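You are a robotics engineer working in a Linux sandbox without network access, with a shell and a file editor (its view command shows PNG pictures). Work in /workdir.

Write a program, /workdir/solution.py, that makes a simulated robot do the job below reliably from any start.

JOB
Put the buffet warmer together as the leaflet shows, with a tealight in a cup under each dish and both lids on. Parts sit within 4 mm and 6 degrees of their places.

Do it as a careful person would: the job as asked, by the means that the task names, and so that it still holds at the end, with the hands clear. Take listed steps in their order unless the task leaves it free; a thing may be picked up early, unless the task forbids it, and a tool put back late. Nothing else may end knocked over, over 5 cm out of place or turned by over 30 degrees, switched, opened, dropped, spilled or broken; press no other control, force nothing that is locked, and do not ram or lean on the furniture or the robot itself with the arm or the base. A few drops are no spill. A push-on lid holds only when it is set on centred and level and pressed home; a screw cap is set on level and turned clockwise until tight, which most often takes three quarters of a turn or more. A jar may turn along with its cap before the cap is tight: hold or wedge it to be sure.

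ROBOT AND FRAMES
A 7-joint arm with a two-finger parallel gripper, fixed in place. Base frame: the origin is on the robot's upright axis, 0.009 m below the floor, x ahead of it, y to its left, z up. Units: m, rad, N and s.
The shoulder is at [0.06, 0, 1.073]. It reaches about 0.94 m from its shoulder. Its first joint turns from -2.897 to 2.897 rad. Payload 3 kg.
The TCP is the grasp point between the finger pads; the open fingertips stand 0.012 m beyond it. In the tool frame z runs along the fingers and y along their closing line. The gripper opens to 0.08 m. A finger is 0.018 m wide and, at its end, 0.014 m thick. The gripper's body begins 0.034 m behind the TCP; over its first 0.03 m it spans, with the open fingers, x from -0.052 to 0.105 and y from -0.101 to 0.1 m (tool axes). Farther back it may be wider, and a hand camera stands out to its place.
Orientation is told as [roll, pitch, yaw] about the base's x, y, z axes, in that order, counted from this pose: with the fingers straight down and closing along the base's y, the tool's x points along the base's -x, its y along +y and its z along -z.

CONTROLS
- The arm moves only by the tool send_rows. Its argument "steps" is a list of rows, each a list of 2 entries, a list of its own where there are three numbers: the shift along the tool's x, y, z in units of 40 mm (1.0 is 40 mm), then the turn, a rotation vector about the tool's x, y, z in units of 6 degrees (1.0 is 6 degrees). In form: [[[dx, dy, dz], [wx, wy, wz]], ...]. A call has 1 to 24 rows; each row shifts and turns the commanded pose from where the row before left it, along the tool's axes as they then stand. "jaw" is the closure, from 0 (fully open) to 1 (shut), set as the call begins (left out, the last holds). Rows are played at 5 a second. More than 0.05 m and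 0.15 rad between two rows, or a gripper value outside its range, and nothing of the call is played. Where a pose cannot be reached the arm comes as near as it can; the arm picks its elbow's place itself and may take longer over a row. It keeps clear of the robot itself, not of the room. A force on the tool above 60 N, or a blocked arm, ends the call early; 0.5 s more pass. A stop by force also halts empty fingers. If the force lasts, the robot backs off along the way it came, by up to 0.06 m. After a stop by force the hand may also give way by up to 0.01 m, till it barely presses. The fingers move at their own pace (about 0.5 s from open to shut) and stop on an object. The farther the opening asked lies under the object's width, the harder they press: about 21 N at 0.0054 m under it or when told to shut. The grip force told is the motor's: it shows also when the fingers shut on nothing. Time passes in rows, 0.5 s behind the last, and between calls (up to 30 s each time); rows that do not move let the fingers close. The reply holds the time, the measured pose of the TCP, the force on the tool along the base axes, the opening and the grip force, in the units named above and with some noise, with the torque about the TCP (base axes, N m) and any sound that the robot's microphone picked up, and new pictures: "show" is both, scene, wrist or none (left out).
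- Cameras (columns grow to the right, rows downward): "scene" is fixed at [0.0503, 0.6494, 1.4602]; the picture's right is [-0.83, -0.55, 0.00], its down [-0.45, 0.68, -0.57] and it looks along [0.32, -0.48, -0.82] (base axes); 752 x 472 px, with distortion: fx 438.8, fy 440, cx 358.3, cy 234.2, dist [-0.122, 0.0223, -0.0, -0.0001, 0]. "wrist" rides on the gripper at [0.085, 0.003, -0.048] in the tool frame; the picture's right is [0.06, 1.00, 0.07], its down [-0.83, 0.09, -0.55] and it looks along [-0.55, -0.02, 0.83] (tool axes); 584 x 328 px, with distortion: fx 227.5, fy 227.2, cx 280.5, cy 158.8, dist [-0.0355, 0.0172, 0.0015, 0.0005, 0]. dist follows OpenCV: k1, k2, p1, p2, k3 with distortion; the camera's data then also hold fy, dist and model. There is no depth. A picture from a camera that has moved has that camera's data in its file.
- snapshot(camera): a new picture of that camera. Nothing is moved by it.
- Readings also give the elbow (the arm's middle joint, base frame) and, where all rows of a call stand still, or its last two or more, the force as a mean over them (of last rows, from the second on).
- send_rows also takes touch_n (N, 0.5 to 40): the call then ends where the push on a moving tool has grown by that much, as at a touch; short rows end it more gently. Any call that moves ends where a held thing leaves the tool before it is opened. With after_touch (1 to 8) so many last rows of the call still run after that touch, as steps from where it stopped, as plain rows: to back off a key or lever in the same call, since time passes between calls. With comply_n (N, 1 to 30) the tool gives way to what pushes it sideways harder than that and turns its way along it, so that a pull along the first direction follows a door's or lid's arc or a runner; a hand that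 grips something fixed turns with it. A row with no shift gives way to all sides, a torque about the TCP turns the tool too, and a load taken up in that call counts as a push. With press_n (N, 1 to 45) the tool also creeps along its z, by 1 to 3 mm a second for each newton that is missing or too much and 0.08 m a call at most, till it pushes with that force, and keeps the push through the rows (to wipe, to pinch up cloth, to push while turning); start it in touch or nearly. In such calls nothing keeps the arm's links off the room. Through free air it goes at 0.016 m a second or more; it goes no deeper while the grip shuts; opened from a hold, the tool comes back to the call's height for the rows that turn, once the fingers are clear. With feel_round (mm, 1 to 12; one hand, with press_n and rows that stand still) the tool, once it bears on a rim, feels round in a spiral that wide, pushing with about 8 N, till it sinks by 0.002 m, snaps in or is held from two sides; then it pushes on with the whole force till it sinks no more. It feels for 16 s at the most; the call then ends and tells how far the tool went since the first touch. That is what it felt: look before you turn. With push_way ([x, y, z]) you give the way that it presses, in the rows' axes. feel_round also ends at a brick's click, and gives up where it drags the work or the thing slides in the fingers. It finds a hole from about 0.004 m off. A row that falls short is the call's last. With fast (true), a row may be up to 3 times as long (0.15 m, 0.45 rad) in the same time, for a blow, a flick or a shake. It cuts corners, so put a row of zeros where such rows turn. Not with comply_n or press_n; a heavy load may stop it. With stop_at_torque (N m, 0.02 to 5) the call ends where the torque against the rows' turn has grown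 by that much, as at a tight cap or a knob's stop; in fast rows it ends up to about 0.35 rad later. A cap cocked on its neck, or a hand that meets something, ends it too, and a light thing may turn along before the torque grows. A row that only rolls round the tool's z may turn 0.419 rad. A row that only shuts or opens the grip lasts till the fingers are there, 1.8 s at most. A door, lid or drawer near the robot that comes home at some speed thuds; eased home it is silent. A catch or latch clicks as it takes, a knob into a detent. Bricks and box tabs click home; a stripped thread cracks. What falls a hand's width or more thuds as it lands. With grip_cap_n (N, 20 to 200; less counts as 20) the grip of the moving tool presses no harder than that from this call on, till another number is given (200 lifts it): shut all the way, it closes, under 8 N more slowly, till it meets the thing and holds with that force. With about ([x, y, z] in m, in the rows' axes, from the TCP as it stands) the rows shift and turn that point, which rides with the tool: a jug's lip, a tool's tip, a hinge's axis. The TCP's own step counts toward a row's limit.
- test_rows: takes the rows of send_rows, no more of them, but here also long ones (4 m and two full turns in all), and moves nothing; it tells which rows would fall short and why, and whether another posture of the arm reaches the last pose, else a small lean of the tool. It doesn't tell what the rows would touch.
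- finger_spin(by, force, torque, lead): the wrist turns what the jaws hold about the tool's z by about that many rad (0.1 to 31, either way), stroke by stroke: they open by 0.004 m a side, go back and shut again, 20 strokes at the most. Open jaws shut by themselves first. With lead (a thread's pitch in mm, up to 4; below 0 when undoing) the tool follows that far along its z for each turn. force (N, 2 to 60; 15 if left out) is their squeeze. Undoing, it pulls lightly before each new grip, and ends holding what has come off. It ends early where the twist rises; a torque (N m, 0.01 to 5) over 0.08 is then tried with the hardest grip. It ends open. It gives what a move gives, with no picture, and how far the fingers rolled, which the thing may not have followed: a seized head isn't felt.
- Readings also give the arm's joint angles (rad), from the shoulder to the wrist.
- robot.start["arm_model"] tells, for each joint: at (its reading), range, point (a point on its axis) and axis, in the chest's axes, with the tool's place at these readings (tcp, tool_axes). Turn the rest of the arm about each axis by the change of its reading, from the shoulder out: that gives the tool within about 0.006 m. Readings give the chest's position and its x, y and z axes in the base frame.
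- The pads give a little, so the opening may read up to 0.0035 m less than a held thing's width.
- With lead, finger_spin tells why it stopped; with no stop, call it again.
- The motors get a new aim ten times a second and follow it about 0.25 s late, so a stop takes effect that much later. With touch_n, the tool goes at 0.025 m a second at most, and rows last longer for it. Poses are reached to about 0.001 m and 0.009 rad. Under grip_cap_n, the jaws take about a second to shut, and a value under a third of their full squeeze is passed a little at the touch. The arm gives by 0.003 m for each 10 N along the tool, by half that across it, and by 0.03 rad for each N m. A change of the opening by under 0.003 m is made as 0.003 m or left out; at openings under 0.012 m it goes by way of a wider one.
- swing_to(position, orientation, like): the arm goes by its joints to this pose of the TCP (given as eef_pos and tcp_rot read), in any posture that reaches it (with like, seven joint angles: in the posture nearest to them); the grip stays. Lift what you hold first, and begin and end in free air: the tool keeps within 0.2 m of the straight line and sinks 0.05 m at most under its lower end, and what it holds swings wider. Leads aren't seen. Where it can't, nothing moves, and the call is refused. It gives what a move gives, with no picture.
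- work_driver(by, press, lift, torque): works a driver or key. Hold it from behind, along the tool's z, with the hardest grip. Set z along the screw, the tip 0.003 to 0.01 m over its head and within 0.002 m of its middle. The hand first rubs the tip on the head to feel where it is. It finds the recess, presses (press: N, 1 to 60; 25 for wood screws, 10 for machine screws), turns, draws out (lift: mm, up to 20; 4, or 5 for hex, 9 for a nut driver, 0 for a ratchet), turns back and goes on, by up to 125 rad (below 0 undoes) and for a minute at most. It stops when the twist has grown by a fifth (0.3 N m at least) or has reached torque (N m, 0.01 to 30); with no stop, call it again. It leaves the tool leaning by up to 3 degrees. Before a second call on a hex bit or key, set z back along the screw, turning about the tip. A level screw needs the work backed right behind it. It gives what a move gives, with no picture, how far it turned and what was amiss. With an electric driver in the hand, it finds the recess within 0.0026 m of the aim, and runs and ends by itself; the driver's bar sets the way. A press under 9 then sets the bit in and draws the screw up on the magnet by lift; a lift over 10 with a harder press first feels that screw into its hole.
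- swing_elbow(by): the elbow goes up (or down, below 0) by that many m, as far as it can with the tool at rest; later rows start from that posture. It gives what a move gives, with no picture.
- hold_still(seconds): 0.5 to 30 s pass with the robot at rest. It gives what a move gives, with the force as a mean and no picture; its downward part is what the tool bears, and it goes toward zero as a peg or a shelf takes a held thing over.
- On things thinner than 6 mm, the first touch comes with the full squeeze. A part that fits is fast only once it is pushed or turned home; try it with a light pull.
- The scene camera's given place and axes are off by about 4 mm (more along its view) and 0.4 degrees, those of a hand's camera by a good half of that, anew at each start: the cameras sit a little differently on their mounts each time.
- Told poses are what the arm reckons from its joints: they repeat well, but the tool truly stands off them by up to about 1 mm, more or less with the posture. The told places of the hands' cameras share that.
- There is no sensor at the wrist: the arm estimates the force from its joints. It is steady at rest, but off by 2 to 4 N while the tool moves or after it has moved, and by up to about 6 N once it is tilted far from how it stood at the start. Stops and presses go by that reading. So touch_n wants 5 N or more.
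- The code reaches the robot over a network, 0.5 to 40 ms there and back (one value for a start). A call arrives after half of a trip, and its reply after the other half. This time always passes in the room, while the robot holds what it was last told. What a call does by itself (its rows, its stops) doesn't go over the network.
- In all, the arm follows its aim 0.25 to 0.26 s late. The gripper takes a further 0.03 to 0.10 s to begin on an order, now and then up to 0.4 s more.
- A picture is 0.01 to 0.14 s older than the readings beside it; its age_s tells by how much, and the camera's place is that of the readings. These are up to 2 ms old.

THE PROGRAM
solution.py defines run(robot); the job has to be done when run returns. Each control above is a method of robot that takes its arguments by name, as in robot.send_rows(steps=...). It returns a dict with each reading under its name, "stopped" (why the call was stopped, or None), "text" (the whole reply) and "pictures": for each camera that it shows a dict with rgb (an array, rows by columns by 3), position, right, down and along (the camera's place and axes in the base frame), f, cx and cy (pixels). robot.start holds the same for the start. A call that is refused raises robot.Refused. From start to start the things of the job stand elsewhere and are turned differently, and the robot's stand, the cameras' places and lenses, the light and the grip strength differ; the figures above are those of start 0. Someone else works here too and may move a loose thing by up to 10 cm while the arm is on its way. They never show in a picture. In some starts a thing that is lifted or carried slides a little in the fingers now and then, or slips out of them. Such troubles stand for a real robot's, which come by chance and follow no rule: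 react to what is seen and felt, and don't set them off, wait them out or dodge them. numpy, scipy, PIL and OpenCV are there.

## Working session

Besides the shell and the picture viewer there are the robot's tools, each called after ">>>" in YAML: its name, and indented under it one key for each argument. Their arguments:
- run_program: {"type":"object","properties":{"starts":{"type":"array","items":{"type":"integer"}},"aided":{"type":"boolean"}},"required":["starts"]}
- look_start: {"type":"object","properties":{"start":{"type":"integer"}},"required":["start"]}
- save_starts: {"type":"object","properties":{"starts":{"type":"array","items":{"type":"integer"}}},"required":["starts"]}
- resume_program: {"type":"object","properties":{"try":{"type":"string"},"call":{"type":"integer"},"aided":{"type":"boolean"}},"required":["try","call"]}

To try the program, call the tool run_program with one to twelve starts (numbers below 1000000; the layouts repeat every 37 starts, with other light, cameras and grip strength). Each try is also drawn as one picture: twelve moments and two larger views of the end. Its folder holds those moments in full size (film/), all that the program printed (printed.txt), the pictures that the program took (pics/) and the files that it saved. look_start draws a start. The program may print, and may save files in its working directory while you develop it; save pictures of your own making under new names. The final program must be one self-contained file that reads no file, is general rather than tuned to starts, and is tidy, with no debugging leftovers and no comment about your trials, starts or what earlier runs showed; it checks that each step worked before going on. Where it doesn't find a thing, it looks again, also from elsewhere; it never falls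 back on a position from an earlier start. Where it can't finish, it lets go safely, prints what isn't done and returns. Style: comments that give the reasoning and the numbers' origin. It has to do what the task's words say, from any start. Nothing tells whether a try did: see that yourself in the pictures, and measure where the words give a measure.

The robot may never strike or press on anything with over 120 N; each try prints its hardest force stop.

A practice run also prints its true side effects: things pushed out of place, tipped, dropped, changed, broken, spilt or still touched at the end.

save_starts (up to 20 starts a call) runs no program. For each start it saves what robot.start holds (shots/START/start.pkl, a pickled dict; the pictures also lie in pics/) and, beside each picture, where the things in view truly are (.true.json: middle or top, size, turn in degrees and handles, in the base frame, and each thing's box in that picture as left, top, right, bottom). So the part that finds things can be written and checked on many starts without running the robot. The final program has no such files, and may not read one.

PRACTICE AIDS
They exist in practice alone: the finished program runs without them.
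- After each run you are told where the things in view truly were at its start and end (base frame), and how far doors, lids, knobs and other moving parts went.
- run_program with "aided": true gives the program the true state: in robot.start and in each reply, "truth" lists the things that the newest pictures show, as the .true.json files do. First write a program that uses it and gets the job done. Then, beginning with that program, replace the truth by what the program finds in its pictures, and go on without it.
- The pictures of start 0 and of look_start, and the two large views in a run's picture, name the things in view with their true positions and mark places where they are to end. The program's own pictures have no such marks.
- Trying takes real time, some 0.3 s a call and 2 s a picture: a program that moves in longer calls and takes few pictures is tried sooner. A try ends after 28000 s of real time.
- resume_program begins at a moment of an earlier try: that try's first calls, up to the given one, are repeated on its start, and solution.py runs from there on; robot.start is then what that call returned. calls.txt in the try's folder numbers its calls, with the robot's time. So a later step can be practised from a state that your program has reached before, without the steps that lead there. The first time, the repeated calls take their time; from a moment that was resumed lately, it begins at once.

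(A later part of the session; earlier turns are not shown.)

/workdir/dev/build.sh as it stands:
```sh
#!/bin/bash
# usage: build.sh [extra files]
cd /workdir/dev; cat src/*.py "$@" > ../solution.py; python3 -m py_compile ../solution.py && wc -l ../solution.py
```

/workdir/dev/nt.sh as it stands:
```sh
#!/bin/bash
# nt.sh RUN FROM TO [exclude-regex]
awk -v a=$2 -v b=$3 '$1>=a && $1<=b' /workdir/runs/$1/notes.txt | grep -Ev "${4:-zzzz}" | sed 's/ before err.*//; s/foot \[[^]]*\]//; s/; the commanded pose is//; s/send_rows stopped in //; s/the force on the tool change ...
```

>>> run_program:
  starts: [155,156,157,158,159,160,161,162,163,164,165,166]
  aided: true

```text
start 155: the program ran to its end; ended at 712 s after 423 calls; force stops 0; side effects: none; picture: runs/047_start155/film.png
truly, at the start (base frame, m): warmer base middle [0.617, 0.385, 0.761], turned -50.0 degrees; top frame middle [0.475, 0.269, 0.763], turned -50.0 degrees; side panel middle [0.769, 0.179, 0.807], turned -88.0 degrees; burner cup middle [0.643, 0.147, 0.764], turned 81.0 degrees; tealight middle [0.705, 0.189, 0.767], turned -43.0 degrees; small steel dish middle [0.421, 0.707, 0.78], turned 37.0 degrees; small steel lid middle [0.484, 0.577, 0.772], turned 104.0 degrees; side panel middle [0.805, 0.233, 0.807], turned 134.0 degrees; burner cup middle [0.728, 0.09, 0.764], turned 8.0 degrees; tealight middle [0.805, 0.048, 0.76], turned 160.0 degrees; small steel dish middle [0.279, 0.635, 0.78], turned -98.0 degrees; small steel lid middle [0.364, 0.497, 0.772], turned 147.0 degrees; slotted board middle [0.737, 0.153, 0.76], turned -49.0 degrees
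truly, at the end (base frame, m): warmer base middle [0.617, 0.385, 0.761], turned -50.0 degrees; top frame middle [0.617, 0.385, 0.863], turned -50.0 degrees; side panel middle [0.543, 0.472, 0.808], turned -140.0 degrees; small steel dish middle [0.652, 0.342, 0.831], turned -50.0 degrees; small steel lid middle [0.652, 0.343, 0.864], turned 131.0 degrees; side panel middle [0.691, 0.298, 0.808], turned -140.0 degrees; small steel dish middle [0.583, 0.425, 0.831], turned -50.0 degrees; small steel lid middle [0.582, 0.425, 0.864], turned 130.0 degrees; slotted board middle [0.737, 0.153, 0.76], turned -49.0 degrees; buffet warmer leaflet middle [0.894, 0.514, 0.881], turned -46.0 degrees
420 The buffet warmer is complete.
423 c -0,-0,z17 0,0,z17|t 0,0,z25 -1,0,z25|p -0,-1,z63 0,1,z63|f 0,0,z122|d 2,-1,z88 1,-0,z88|l 1,-0,z123 0,-1,z123

start 156: the program ran to its end; ended at 730 s after 422 calls; force stops 0; side effects: none; picture: runs/047_start156/film.png
truly, at the start (base frame, m): warmer base middle [0.453, 0.59, 0.75], turned -33.0 degrees; top frame middle [0.331, 0.456, 0.751], turned -49.0 degrees; side panel middle [0.603, 0.409, 0.795], turned 142.0 degrees; burner cup middle [0.648, 0.22, 0.745], turned -99.0 degrees; tealight middle [0.516, 0.304, 0.756], turned -153.0 degrees; small steel dish middle [0.177, 0.805, 0.769], turned -127.0 degrees; small steel lid middle [0.283, 0.666, 0.761], turned -65.0 degrees; side panel middle [0.623, 0.457, 0.795], turned 147.0 degrees; burner cup middle [0.729, 0.333, 0.745], turned -117.0 degrees; tealight middle [0.588, 0.286, 0.756], turned -156.0 degrees; small steel dish middle [0.043, 0.723, 0.769], turned 83.0 degrees; small steel lid middle [0.146, 0.622, 0.761], turned -58.0 degrees
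truly, at the end (base frame, m): warmer base middle [0.453, 0.59, 0.75], turned -33.0 degrees; top frame middle [0.454, 0.589, 0.851], turned -33.0 degrees; side panel middle [0.548, 0.528, 0.796], turned -123.0 degrees; small steel dish middle [0.499, 0.559, 0.819], turned 147.0 degrees; small steel lid middle [0.499, 0.56, 0.852], turned -32.0 degrees; side panel middle [0.36, 0.653, 0.796], turned -123.0 degrees; small steel dish middle [0.41, 0.618, 0.819], turned -33.0 degrees; small steel lid middle [0.41, 0.619, 0.852], turned -34.0 degrees; slotted board middle [0.568, 0.363, 0.749], turned -34.0 degrees; buffet warmer leaflet middle [0.685, 0.743, 0.87], turned -46.0 degrees
419 The buffet warmer is complete.
422 c 0,2,z16 1,-1,z16|t 0,0,z25 -0,-0,z25|p 1,-0,z63 1,2,z63|f 1,-0,z122|d 3,-1,z88 1,0,z88|l 2,-0,z123 1,1,z123

start 157: the program ran to its end; ended at 802 s after 466 calls; force stops 0; side effects: none; picture: runs/047_start157/film.png
truly, at the start (base frame, m): warmer base middle [0.567, 0.477, 0.75], turned -49.0 degrees; top frame middle [0.435, 0.37, 0.752], turned 124.0 degrees; side panel middle [0.724, 0.281, 0.798], turned 133.0 degrees; burner cup middle [0.577, 0.235, 0.752], turned 41.0 degrees; tealight middle [0.682, 0.085, 0.749], turned 30.0 degrees; small steel dish middle [0.236, 0.55, 0.769], turned 71.0 degrees; small steel lid middle [0.145, 0.682, 0.761], turned -171.0 degrees; side panel middle [0.748, 0.314, 0.798], turned 133.0 degrees; burner cup middle [0.661, 0.16, 0.752], turned 144.0 degrees; tealight middle [0.634, 0.267, 0.756], turned 79.0 degrees; small steel dish middle [0.364, 0.65, 0.769], turned -21.0 degrees; small steel lid middle [0.267, 0.769, 0.761], turned 103.0 degrees; slotted board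 middle [0.677, 0.248, 0.749], turned -47.0 degrees
truly, at the end (base frame, m): warmer base middle [0.566, 0.477, 0.75], turned -49.0 degrees; top frame middle [0.566, 0.477, 0.855], turned 131.0 degrees; side panel middle [0.643, 0.388, 0.798], turned -139.0 degrees; small steel dish middle [0.531, 0.519, 0.822], turned -49.0 degrees; small steel lid middle [0.601, 0.435, 0.857], turned 131.0 degrees; side panel middle [0.49, 0.567, 0.798], turned -139.0 degrees; small steel dish middle [0.602, 0.435, 0.822], turned -49.0 degrees; small steel lid middle [0.531, 0.519, 0.857], turned 131.0 degrees; serving board middle [0.274, 0.66, 0.741], turned -57.0 degrees
463 The buffet warmer is complete.
466 c -1,1,z17 -1,0,z17|t 1,1,z25 -1,0,z25|p -0,-0,z63 0,2,z63|f 0,0,z122|d 1,1,z88 0,-0,z88|l -1,-1,z124 1,1,z124

start 158: the program ran to its end; ended at 848 s after 483 calls; force stops 0; side effects: none; picture: runs/047_start158/film.png
truly, at the start (base frame, m): warmer base middle [0.581, 0.347, 0.751], turned -58.0 degrees; top frame middle [0.445, 0.261, 0.753], turned -52.0 degrees; side panel middle [0.688, 0.115, 0.797], turned 143.0 degrees; burner cup middle [0.824, 0.048, 0.746], turned 18.0 degrees; tealight middle [0.579, 0.072, 0.757], turned -75.0 degrees; small steel dish middle [0.415, 0.686, 0.77], turned 14.0 degrees; small steel lid middle [0.254, 0.483, 0.762], turned -13.0 degrees; side panel middle [0.751, 0.156, 0.797], turned -28.0 degrees; burner cup middle [0.62, 0.132, 0.754], turned -51.0 degrees; tealight middle [0.683, 0.076, 0.757], turned -169.0 degrees; small steel dish middle [0.244, 0.625, 0.77], turned 48.0 degrees; small steel lid middle [0.413, 0.519, 0.762], turned 167.0 degrees; slotted board middle [0.681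, 0.095, 0.75], turned -49.0 degrees
truly, at the end (base frame, m): warmer base middle [0.581, 0.347, 0.751], turned -58.0 degrees; top frame middle [0.581, 0.348, 0.852], turned -58.0 degrees; side panel middle [0.522, 0.444, 0.798], turned -148.0 degrees; burner cup middle [0.554, 0.392, 0.755], turned -44.0 degrees; small steel dish middle [0.609, 0.303, 0.82], turned -58.0 degrees; small steel lid middle [0.61, 0.303, 0.853], turned -58.0 degrees; side panel middle [0.642, 0.252, 0.798], turned 32.0 degrees; burner cup middle [0.609, 0.303, 0.755], turned -87.0 degrees; small steel dish middle [0.553, 0.392, 0.82], turned -58.0 degrees; small steel lid middle [0.553, 0.393, 0.853], turned 122.0 degrees; serving board middle [0.313, 0.569, 0.743], turned -71.0 degrees; buffet warmer leaflet middle [0.753, 0.545, 0.871], turned -48.0 degrees
293 Setback: the frame does not go into its seat.
480 The buffet warmer is complete.
483 c 0,1,z17 -1,0,z17|t 0,1,z25 -1,-0,z25|p -0,1,z64 -0,1,z64|f -1,1,z122|d -1,0,z87 -0,0,z87|l -0,1,z123 -1,1,z123

start 159: the program ran to its end; ended at 839 s after 458 calls; force stops 0; side effects: none; picture: runs/047_start159/film.png
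truly, at the start (base frame, m): warmer base middle [0.455, 0.475, 0.755], turned -44.0 degrees; top frame middle [0.326, 0.357, 0.756], turned 146.0 degrees; side panel middle [0.616, 0.298, 0.803], turned 138.0 degrees; burner cup middle [0.481, 0.235, 0.757], turned -78.0 degrees; tealight middle [0.588, 0.268, 0.761], turned -121.0 degrees; small steel dish middle [0.109, 0.715, 0.775], turned -135.0 degrees; small steel lid middle [0.12, 0.514, 0.766], turned -49.0 degrees; side panel middle [0.656, 0.347, 0.803], turned -36.0 degrees; burner cup middle [0.721, 0.229, 0.749], turned -170.0 degrees; tealight middle [0.61, 0.135, 0.753], turned -21.0 degrees; small steel dish middle [-0.011, 0.633, 0.775], turned 103.0 degrees; small steel lid middle [0.244, 0.642, 0.766], turned 142.0 degrees; slotted board middle [0.583, 0.262, 0.753], turned -42.0 degrees
truly, at the end (base frame, m): warmer base middle [0.454, 0.475, 0.755], turned -44.0 degrees; top frame middle [0.454, 0.475, 0.862], turned 135.0 degrees; side panel middle [0.369, 0.56, 0.804], turned -134.0 degrees; burner cup middle [0.415, 0.514, 0.758], turned -60.0 degrees; small steel dish middle [0.493, 0.435, 0.828], turned 135.0 degrees; small steel lid middle [0.415, 0.515, 0.863], turned -44.0 degrees; side panel middle [0.54, 0.392, 0.804], turned 46.0 degrees; burner cup middle [0.494, 0.435, 0.758], turned 119.0 degrees; small steel dish middle [0.415, 0.514, 0.828], turned 136.0 degrees; small steel lid middle [0.494, 0.436, 0.863], turned 135.0 degrees; serving board middle [0.14, 0.622, 0.746], turned -40.0 degrees; buffet warmer leaflet middle [0.58, 0.743, 0.874], turned -24.0 degrees; slotted board middle [0.583, 0.262, 0.753], turned -42.0 degrees
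73 Setback: the cup has been moved.
455 The buffet warmer is complete.
458 c 1,1,z16 0,-1,z16|t -0,-2,z24 0,0,z24|p 0,2,z63 -1,0,z63|f 0,0,z122|d -0,-2,z87 1,1,z87|l 0,2,z123 -0,-0,z123

start 160: the program ran to its end; ended at 929 s after 523 calls; force stops 0; side effects: none; picture: runs/047_start160/film.png
truly, at the start (base frame, m): warmer base middle [0.555, 0.519, 0.763], turned -55.0 degrees; top frame middle [0.421, 0.387, 0.764], turned -57.0 degrees; side panel middle [0.703, 0.296, 0.811], turned 130.0 degrees; burner cup middle [0.545, 0.253, 0.765], turned -169.0 degrees; tealight middle [0.636, 0.278, 0.769], turned 104.0 degrees; small steel dish middle [0.373, 0.708, 0.782], turned 43.0 degrees; small steel lid middle [0.154, 0.667, 0.774], turned 25.0 degrees; side panel middle [0.716, 0.337, 0.811], turned 118.0 degrees; burner cup middle [0.691, 0.123, 0.757], turned 167.0 degrees; tealight middle [0.609, 0.179, 0.769], turned 154.0 degrees; small steel dish middle [0.283, 0.59, 0.782], turned 138.0 degrees; small steel lid middle [0.247, 0.776, 0.774], turned 140.0 degrees; serving board middle [0.268, 0.693, 0.753], turned -35.0 degrees; slotted board middle [0.665, 0.264, 0.761], turned -50.0 degrees
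truly, at the end (base frame, m): warmer base middle [0.555, 0.519, 0.763], turned -55.0 degrees; top frame middle [0.556, 0.52, 0.87], turned -55.0 degrees; side panel middle [0.486, 0.619, 0.812], turned -145.0 degrees; burner cup middle [0.524, 0.566, 0.766], turned -137.0 degrees; small steel dish middle [0.587, 0.474, 0.836], turned -55.0 degrees; small steel lid middle [0.587, 0.473, 0.872], turned -55.0 degrees; side panel middle [0.625, 0.42, 0.812], turned -145.0 degrees; burner cup middle [0.588, 0.473, 0.766], turned -128.0 degrees; tealight middle [0.589, 0.472, 0.774], turned 178.0 degrees; small steel dish middle [0.523, 0.566, 0.836], turned 125.0 degrees; small steel lid middle [0.524, 0.565, 0.872], turned 125.0 degrees; serving board middle [0.268, 0.693, 0.753], turned -35.0 degrees; buffet warmer leaflet middle [0.753, 0.626, 0.882], turned -46.0 degrees
101 Setback: the tealight has been moved.
520 The buffet warmer is complete.
523 c 0,2,z17 0,1,z17|t 1,2,z25 2,1,z25|p -1,1,z64 1,1,z64|f -0,1,z122|d -1,0,z88 -0,1,z88|l -0,-0,z124 1,1,z124

start 161: the program ran to its end; ended at 782 s after 455 calls; force stops 0; side effects: none; picture: runs/047_start161/film.png
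truly, at the start (base frame, m): warmer base middle [0.551, 0.542, 0.754], turned -44.0 degrees; top frame middle [0.427, 0.441, 0.755], turned -47.0 degrees; side panel middle [0.691, 0.3, 0.8], turned -93.0 degrees; burner cup middle [0.553, 0.262, 0.756], turned 122.0 degrees; tealight middle [0.604, 0.206, 0.76], turned 16.0 degrees; small steel dish middle [0.29, 0.811, 0.772], turned 131.0 degrees; small steel lid middle [0.185, 0.719, 0.764], turned -139.0 degrees; side panel middle [0.746, 0.323, 0.8], turned 122.0 degrees; burner cup middle [0.686, 0.139, 0.748], turned -96.0 degrees; tealight middle [0.651, 0.293, 0.76], turned -3.0 degrees; small steel dish middle [0.385, 0.717, 0.772], turned -170.0 degrees; small steel lid middle [0.274, 0.631, 0.764], turned -46.0 degrees; serving board middle [0.29, 0.727, 0.745], turned -52.0 degrees
truly, at the end (base frame, m): warmer base middle [0.551, 0.542, 0.754], turned -44.0 degrees; top frame middle [0.552, 0.542, 0.855], turned -44.0 degrees; side panel middle [0.633, 0.463, 0.801], turned -134.0 degrees; burner cup middle [0.513, 0.58, 0.757], turned 135.0 degrees; tealight middle [0.512, 0.581, 0.764], turned 25.0 degrees; small steel dish middle [0.515, 0.579, 0.824], turned 136.0 degrees; small steel lid middle [0.59, 0.506, 0.857], turned 135.0 degrees; side panel middle [0.469, 0.623, 0.801], turned -134.0 degrees; burner cup middle [0.589, 0.505, 0.757], turned -75.0 degrees; tealight middle [0.588, 0.505, 0.764], turned -20.0 degrees; small steel dish middle [0.589, 0.505, 0.824], turned 135.0 degrees; small steel lid middle [0.514, 0.579, 0.857], turned -44.0 degrees; serving board middle [0.29, 0.727, 0.745], turned -52.0 degrees; buffet warmer leaflet middle [0.769, 0.677, 0.874], turned -57.0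 degrees
329 Setback: the dish has been moved.
452 The buffet warmer is complete.
455 c -0,1,z17 -1,-0,z17|t -2,1,z24 -1,-1,z24|p -1,0,z64 -1,1,z64|f 1,1,z121|d 2,2,z88 -1,-0,z88|l -0,1,z123 1,1,z123

start 162: the program ran to its end; ended at 761 s after 440 calls; force stops 0; side effects: none; picture: runs/047_start162/film.png
truly, at the start (base frame, m): warmer base middle [0.443, 0.543, 0.757], turned -49.0 degrees; top frame middle [0.306, 0.437, 0.758], turned -50.0 degrees; side panel middle [0.623, 0.378, 0.805], turned 136.0 degrees; burner cup middle [0.588, 0.286, 0.759], turned 73.0 degrees; tealight middle [0.568, 0.337, 0.763], turned 16.0 degrees; small steel dish middle [0.133, 0.575, 0.777], turned -118.0 degrees; small steel lid middle [0.225, 0.674, 0.769], turned -139.0 degrees; side panel middle [0.656, 0.413, 0.805], turned 136.0 degrees; burner cup middle [0.656, 0.211, 0.752], turned 112.0 degrees; tealight middle [0.714, 0.286, 0.756], turned -29.0 degrees; small steel dish middle [0.029, 0.685, 0.777], turned 146.0 degrees; small steel lid middle [0.187, 0.81, 0.769], turned -157.0 degrees; serving board middle [0.136, 0.677, 0.748], turned -47.0 degrees
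truly, at the end (base frame, m): warmer base middle [0.443, 0.543, 0.757], turned -49.0 degrees; top frame middle [0.444, 0.543, 0.862], turned -49.0 degrees; side panel middle [0.521, 0.454, 0.805], turned -139.0 degrees; small steel dish middle [0.479, 0.502, 0.829], turned 131.0 degrees; small steel lid middle [0.479, 0.501, 0.864], turned 131.0 degrees; side panel middle [0.366, 0.633, 0.805], turned -139.0 degrees; small steel dish middle [0.406, 0.585, 0.829], turned 131.0 degrees; small steel lid middle [0.407, 0.584, 0.864], turned 131.0 degrees; serving board middle [0.136, 0.677, 0.748], turned -47.0 degrees; buffet warmer leaflet middle [0.625, 0.742, 0.877], turned -46.0 degrees
437 The buffet warmer is complete.
440 c 1,1,z16 -0,-0,z16|t 1,1,z25 1,0,z25|p -0,0,z63 0,1,z63|f 1,1,z121|d -1,0,z87 -1,-0,z87|l -0,-0,z124 1,-0,z124

start 163: the program ran to its end; ended at 736 s after 432 calls; force stops 0; side effects: none; picture: runs/047_start163/film.png
truly, at the start (base frame, m): warmer base middle [0.545, 0.344, 0.745], turned -54.0 degrees; top frame middle [0.412, 0.271, 0.747], turned -53.0 degrees; side panel middle [0.697, 0.142, 0.791], turned 116.0 degrees; burner cup middle [0.567, 0.141, 0.748], turned -174.0 degrees; tealight middle [0.659, -0.031, 0.744], turned -74.0 degrees; small steel dish middle [0.308, 0.722, 0.764], turned -172.0 degrees; small steel lid middle [0.176, 0.642, 0.756], turned 26.0 degrees; side panel middle [0.766, 0.157, 0.791], turned 123.0 degrees; burner cup middle [0.588, 0.048, 0.748], turned -21.0 degrees; tealight middle [0.835, -0.026, 0.744], turned 9.0 degrees; small steel dish middle [0.375, 0.565, 0.764], turned 70.0 degrees; small steel lid middle [0.231, 0.462, 0.756], turned 84.0 degrees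; serving board middle [0.28, 0.564, 0.737], turned -56.0 degrees
truly, at the end (base frame, m): warmer base middle [0.544, 0.344, 0.745], turned -54.0 degrees; top frame middle [0.545, 0.345, 0.847], turned -54.0 degrees; side panel middle [0.612, 0.252, 0.792], turned -144.0 degrees; small steel dish middle [0.577, 0.302, 0.815], turned 126.0 degrees; small steel lid middle [0.576, 0.302, 0.849], turned -55.0 degrees; side panel middle [0.478, 0.438, 0.792], turned -144.0 degrees; small steel dish middle [0.513, 0.386, 0.815], turned 126.0 degrees; small steel lid middle [0.514, 0.387, 0.849], turned 126.0 degrees; slotted board middle [0.67, 0.111, 0.744], turned -63.0 degrees; buffet warmer leaflet middle [0.746, 0.542, 0.865], turned -41.0 degrees
429 The buffet warmer is complete.
432 c -0,1,z17 0,1,z17|t 0,1,z24 0,2,z24|p -0,1,z63 -0,2,z63|f -0,1,z121|d -0,2,z87 1,-0,z87|l -1,1,z123 1,1,z123

start 164: the program ran to its end; ended at 827 s after 493 calls; force stops 0; side effects: none; picture: runs/047_start164/film.png
truly, at the start (base frame, m): warmer base middle [0.619, 0.535, 0.755], turned 132.0 degrees; top frame middle [0.473, 0.422, 0.757], turned -56.0 degrees; side panel middle [0.767, 0.311, 0.803], turned -80.0 degrees; burner cup middle [0.614, 0.285, 0.758], turned -36.0 degrees; tealight middle [0.697, 0.29, 0.762], turned -92.0 degrees; small steel dish middle [0.36, 0.838, 0.775], turned -51.0 degrees; small steel lid middle [0.225, 0.772, 0.767], turned 157.0 degrees; side panel middle [0.791, 0.336, 0.803], turned 119.0 degrees; burner cup middle [0.706, 0.155, 0.75], turned 13.0 degrees; tealight middle [0.832, 0.241, 0.759], turned -18.0 degrees; small steel dish middle [0.453, 0.727, 0.775], turned 116.0 degrees; small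 steel lid middle [0.318, 0.657, 0.767], turned -47.0 degrees; serving board middle [0.349, 0.743, 0.747], turned -51.0 degrees
truly, at the end (base frame, m): warmer base middle [0.62, 0.535, 0.755], turned 132.0 degrees; top frame middle [0.621, 0.534, 0.86], turned -47.0 degrees; side panel middle [0.699, 0.447, 0.804], turned -138.0 degrees; burner cup middle [0.584, 0.577, 0.759], turned -83.0 degrees; tealight middle [0.657, 0.494, 0.767], turned -81.0 degrees; small steel dish middle [0.657, 0.495, 0.827], turned -48.0 degrees; small steel lid middle [0.657, 0.494, 0.862], turned 132.0 degrees; side panel middle [0.541, 0.622, 0.804], turned -138.0 degrees; burner cup middle [0.657, 0.495, 0.759], turned 86.0 degrees; tealight middle [0.584, 0.576, 0.767], turned 159.0 degrees; small steel dish middle [0.583, 0.575, 0.827], turned 133.0 degrees; small steel lid middle [0.584, 0.575, 0.862], turned -47.0 degrees; serving board middle [0.349, 0.743, 0.747], turned -51.0 degrees; buffet warmer leaflet middle [0.836, 0.671, 0.875], turned -45.0 degrees
490 The buffet warmer is complete.
493 c 0,-1,z18 0,-1,z18|t -0,-0,z26 -0,-1,z26|p -1,0,z64 -0,0,z64|f -1,-0,z122|d 0,-1,z88 -0,1,z88|l -0,-0,z124 -1,-0,z124

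start 165: the program ran to its end; ended at 852 s after 486 calls; force stops 0; side effects: none; picture: runs/047_start165/film.png
truly, at the start (base frame, m): warmer base middle [0.488, 0.48, 0.756], turned -59.0 degrees; top frame middle [0.338, 0.386, 0.758], turned -53.0 degrees; side panel middle [0.642, 0.249, 0.802], turned -18.0 degrees; burner cup middle [0.502, 0.206, 0.759], turned -26.0 degrees; tealight middle [0.71, 0.162, 0.755], turned -45.0 degrees; small steel dish middle [0.215, 0.832, 0.775], turned -102.0 degrees; small steel lid middle [0.09, 0.657, 0.767], turned -178.0 degrees; side panel middle [0.675, 0.287, 0.802], turned 132.0 degrees; burner cup middle [0.589, 0.143, 0.759], turned 130.0 degrees; tealight middle [0.609, 0.356, 0.759], turned 145.0 degrees; small steel dish middle [0.287, 0.665, 0.775], turned 158.0 degrees; small steel lid middle [0.176, 0.532, 0.767], turned 54.0 degrees; slotted board middle [0.606, 0.225, 0.755], turned -48.0 degrees; serving board middle [0.191, 0.664, 0.747], turned -48.0 degrees
truly, at the end (base frame, m): warmer base middle [0.487, 0.48, 0.756], turned -59.0 degrees; top frame middle [0.486, 0.481, 0.858], turned -59.0 degrees; side panel middle [0.547, 0.383, 0.803], turned 32.0 degrees; burner cup middle [0.459, 0.525, 0.76], turned -21.0 degrees; small steel dish middle [0.46, 0.525, 0.826], turned -59.0 degrees; small steel lid middle [0.515, 0.435, 0.859], turned 121.0 degrees; side panel middle [0.427, 0.578, 0.803], turned -149.0 degrees; burner cup middle [0.515, 0.435, 0.76], turned 161.0 degrees; small steel dish middle [0.515, 0.436, 0.826], turned 121.0 degrees; small steel lid middle [0.459, 0.526, 0.859], turned -59.0 degrees; serving board middle [0.191, 0.664,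 0.747], turned -48.0 degrees; buffet warmer leaflet middle [0.665, 0.71, 0.876], turned -56.0 degrees
57 Setback: the cup cannot be made out.
483 The buffet warmer is complete.
486 c 0,-1,z17 -0,1,z17|t -1,1,z25 1,0,z25|p -0,1,z63 -1,-1,z63|f -1,-0,z122|d 1,0,z88 -1,1,z88|l -0,1,z123 -1,-0,z123

start 166: the program ran to its end; ended at 838 s after 469 calls; force stops 0; side effects: none; picture: runs/047_start166/film.png
truly, at the start (base frame, m): warmer base middle [0.511, 0.477, 0.745], turned -46.0 degrees; top frame middle [0.403, 0.345, 0.747], turned -45.0 degrees; side panel middle [0.679, 0.249, 0.792], turned 118.0 degrees; burner cup middle [0.797, 0.194, 0.74], turned -168.0 degrees; tealight middle [0.592, 0.295, 0.749], turned 51.0 degrees; small steel dish middle [0.243, 0.768, 0.764], turned 143.0 degrees; small steel lid middle [0.341, 0.647, 0.756], turned -79.0 degrees; side panel middle [0.734, 0.288, 0.792], turned 103.0 degrees; burner cup middle [0.637, 0.22, 0.748], turned 146.0 degrees; tealight middle [0.71, 0.151, 0.748], turned -33.0 degrees; small steel dish middle [0.254, 0.528, 0.764], turned 52.0 degrees; small steel lid middle [0.158, 0.648, 0.756], turned -83.0 degrees; slotted board middle [0.659, 0.235, 0.744], turned -49.0 degrees
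truly, at the end (base frame, m): warmer base middle [0.511, 0.477, 0.745], turned -46.0 degrees; top frame middle [0.512, 0.477, 0.849], turned -46.0 degrees; side panel middle [0.429, 0.561, 0.793], turned -136.0 degrees; burner cup middle [0.549, 0.438, 0.749], turned 118.0 degrees; small steel dish middle [0.474, 0.515, 0.817], turned 134.0 degrees; small steel lid middle [0.549, 0.438, 0.851], turned -47.0 degrees; side panel middle [0.592, 0.392, 0.793], turned 44.0 degrees; burner cup middle [0.473, 0.516, 0.749], turned -147.0 degrees; small steel dish middle [0.549, 0.438, 0.817], turned -46.0 degrees; small steel lid middle [0.474, 0.515, 0.851], turned -46.0 degrees; serving board middle [0.254, 0.649, 0.736], turned -44.0 degrees; buffet warmer leaflet middle [0.719, 0.656, 0.865], turned -48.0 degrees
386 Setback: the lid has been moved.
466 The buffet warmer is complete.
469 c -0,0,z18 0,-0,z18|t 1,0,z25 -0,0,z25|p -0,-1,z63 0,-1,z63|f 1,1,z122|d 2,-0,z88 -0,0,z88|l -0,0,z124 2,-0,z124
```

```bash
cd /workdir/dev; ./nt.sh 047_start158 195 345 "tealight|cup|STOCK" | head -70; echo; ./nt.sh 047_start165 50 72 "STOCK" | head
```

```text
197 track panel 1 0.85 [-0.3,0.2,-0.0] err [0.1,0.2,0.6] tilt 0.2/0
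205   held 0.0027 54.4 [ 0.761  0.742 -0.623  1.833  0.593  0.764  0.457]
207   in hand panel [-0.3,0.2,-0.1] [-0.1 -0.1  0. ]  0.0027 err [0.1,0.3,1.1] tilt 0.4/0
211   in hand panel [0.1,0.1,-0.1] [-0.1  0.2  0. ]  0.0027 err [0.4,-0.5,0.8] tilt 0.1/0
211 track base 1 0.95 [-0.1,-0.1,-0.0] err [0.5,0.6,1.3] tilt 0.0/0
215   down True [-0.5,0.6,-0.6] [-0.3,-0.2,-1.5]
224 track panel 2 0.95 [0.0,0.0,0.0] err [0.8,-0.3,0.8] tilt 0.2/0
224   seat panel [-0.2,0.1,0.3] tilt 0.2 yaw 0.1
229 track frame 2 0.97 [0.0,0.0,0.0] err [0.1,0.5,0.7] tilt 0.0/0
229 PICK frame cost 0.17 [-126.2,0.0,17.6] lean [0. 0. 0.] q [ 0.34  0.49  0.    2.38 -0.    0.27 -0.33] ('base',0)
233 track frame 1 0.82 [0.2,-0.0,-0.0] err [0.4,0.5,0.7] tilt 0.0/0
241   held 0.0073 54.2 [ 0.651  0.511 -0.25   2.363  0.407  0.309 -0.63 ]
243   in hand frame [-0.1,0.3,0.2] [ 0.  -0.1 -0.1]  0.0073 err [-0.1,0.6,0.7] tilt 0.3/0
246   in hand frame [0.4,-0.1,-0.2] [ 0.2 -0.1  0. ]  0.0073 err [-0.2,-0.2,0.4] tilt 0.1/0
246 track base 1 0.90 [0.3,-0.3,-0.0] err [1.2,0.3,1.2] tilt 0.0/0
250    row 6: touch [0.6506,0.2404,0.8683] [-1.4,0.6,-0.1] 0.0073
251   down False [0.5,-0.5,10.7] [-1.4,0.5,-1.8]
251   down False [0.5,-0.5,10.7] [-1.4,0.5,-1.8]
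253   in hand frame [0.2,0.2,-0.4] [0.1 0.1 0. ]  0.0073 err [-0.4,-0.4,1.3] tilt 0.3/0
253 track base 1 0.87 [-0.4,0.5,-0.0] err [0.8,0.8,1.2] tilt 0.0/0
260    row 5: touch [0.6511,0.2416,0.8684] [-1.0,0.0,-0.9] 0.0073
261   down False [0.2,-0.0,11.7] [-1.2,-0.1,-3.2]
261   down False [0.2,-0.0,11.7] [-1.2,-0.1,-3.2]
264   in hand frame [-0.2,-0.1,0.3] [ 0.  0. -0.]  0.0073 err [0.3,0.2,0.7] tilt 0.4/0
264 track base 1 0.92 [0.3,-0.3,-0.0] err [1.1,0.5,1.2] tilt 0.0/0
268    row 7: touch [0.6488,0.2404,0.8683] [-1.5,1.1,-0.6] 0.0073
269   down False [-1.4,-0.9,11.1] [-1.2,1.1,-2.7]
269   down False [-1.4,-0.9,11.1] [-1.2,1.1,-2.7]
272   in hand frame [-0.1,-0.0,0.1] [ 0.1  0.  -0. ]  0.0073 err [-0.1,-0.3,0.7] tilt 0.1/0
272 track base 1 0.86 [-0.1,0.1,-0.0] err [1.0,0.7,1.2] tilt 0.0/0
274    row 6: touch [0.6515,0.2413,0.8681] [-0.1,-0.3,1.2] 0.0073
275   down False [1.2,0.6,10.8] [0.3,-0.5,-1.1]
275   down False [1.2,0.6,10.8] [0.3,-0.5,-1.1]
278   in hand frame [-0.0,0.1,-0.2] [-0. -0. -0.]  0.0073 err [-0.1,0.3,1.4] tilt 0.1/0
278 track base 1 0.86 [-0.0,0.0,-0.0] err [1.0,0.7,1.2] tilt 0.0/0
282    row 6: touch [0.65,0.2423,0.8681] [0.4,0.7,-0.1] 0.0073
283   down False [-0.8,1.2,11.2] [0.6,0.9,-2.2]
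283   down False [-0.8,1.2,11.2] [0.6,0.9,-2.2]
286   in hand frame [0.1,-0.0,-0.0] [-0.1 -0.1  0. ]  0.0073 err [0.3,0.3,1.3] tilt 0.1/0
286 track base 1 0.83 [0.2,0.2,-0.0] err [1.2,0.9,1.2] tilt 0.0/0
291    row 6: touch [0.6519,0.2401,0.8681] [-0.4,0.2,-1.5] 0.0073
292   down False [0.8,-1.2,11.2] [-0.6,0.5,-3.0]
292   down False [0.8,-1.2,11.2] [-0.6,0.5,-3.0]
293 Setback: the frame does not go into its seat.
297   down True [-0.5,0.1,0.4] [0.0,0.5,-1.1]
309 stock: missing [] [] 1s
314 track frame 2 0.96 [-0.0,-0.0,-0.0] err [0.3,-0.3,0.5] tilt 0.1/0
314 PICK frame cost 0.23 [126.2,0.0,18.3] lean [ 0.  5. -0.] q [0.87 0.47 0.   2.39 0.04 0.37 0.15] ('base',0)
318 track frame 1 0.85 [0.2,0.4,-0.0] err [0.4,0.2,0.5] tilt 0.1/0
324   held 0.0073 54.5 [ 1.166  0.492 -0.251  2.372  0.37   0.401 -0.073]
326   in hand frame [0.1,0.3,-0.9] [-0.6 -0.2 -0. ]  0.0073 err [0.6,0.7,0.8] tilt 0.8/0
330   in hand frame [-0.0,-0.1,0.2] [ 0.1  0.5 -0. ]  0.0073 err [-0.1,0.1,1.0] tilt 0.6/0
330 track base 1 0.93 [0.1,0.4,-0.0] err [0.6,0.8,1.3] tilt 0.1/0
337   down True [-0.2,0.3,0.9] [-1.4,0.0,1.5]
338   in hand frame [0.3,-0.1,-0.3] [-0.1 -0.2  0. ]  0.0073 err [0.2,0.0,0.7] tilt 0.2/0
338 track base 1 0.91 [0.0,-0.0,-0.0] err [0.6,0.8,1.3] tilt 0.1/0
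338   down True [-0.4,0.2,0.9] [-1.4,0.1,1.8]

 57 track cup 2 0.44 [0.0,0.0,0.0] err [14.5,-14.8,-3.0] tilt 0.0/0
 57 track cup 2 0.44 [0.0,0.0,0.0] err [14.5,-14.8,-3.0] tilt 0.0/0
 57 Setback: the cup cannot be made out.
 67 track cup 4 0.48 [0.0,0.0,0.0] err [14.5,-14.8,-3.0] tilt 0.0/0
 67 stock: missing [] [('cup','err [0.0,0.4,1.3] tilt 1.1/0')] 3s
 72 track cup 2 0.92 [-0.0,0.1,-0.0] err [-0.4,-0.2,0.4] tilt 0.9/0
 72 PICK cup cost 0.09 [0.0,0.0,14.3] lean [0. 0. 0.] q [ 0.44  0.46  0.    2.39  0.04  0.3  -0.22] ('base',0)
```

```bash
cd /workdir/dev; ./build.sh; python3 lint.py; awk 'length>120' ../solution.py; md5sum ../solution.py; grep -n "print(" ../solution.py; cp ../solution.py /tmp/final1.py; tail -16 ../solution.py
```

```text
2109 ../solution.py
undefined {'why'}
unused ['__init__', 'run', '_', '__matmul__']
unused attrs set()
blank runs [] trailing 0
[]
f8189658c33057ca29d6e20221e66c87  ../solution.py
2094:                print(f"Setback: {why}.")
2102:        print("The buffet warmer is complete.")
2105:        print(f"Stopped, because {why}. Not done: {left or 'setting the top straight'}.")
2109:        print(f"The hand could not be taken clear: {why}")
                print(f"Setback: {why}.")
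        raise Setback("there were too many setbacks")


def run(robot):
    builder = Builder(robot)
    try:
        builder.build()
        print("The buffet warmer is complete.")
    except Setback as why:
        left = ", ".join(f"{count} x {name}" for name, count in builder.lacking().items())
        print(f"Stopped, because {why}. Not done: {left or 'setting the top straight'}.")
    try:
        builder.withdraw()
    except robot.Refused as why:
        print(f"The hand could not be taken clear: {why}")
```

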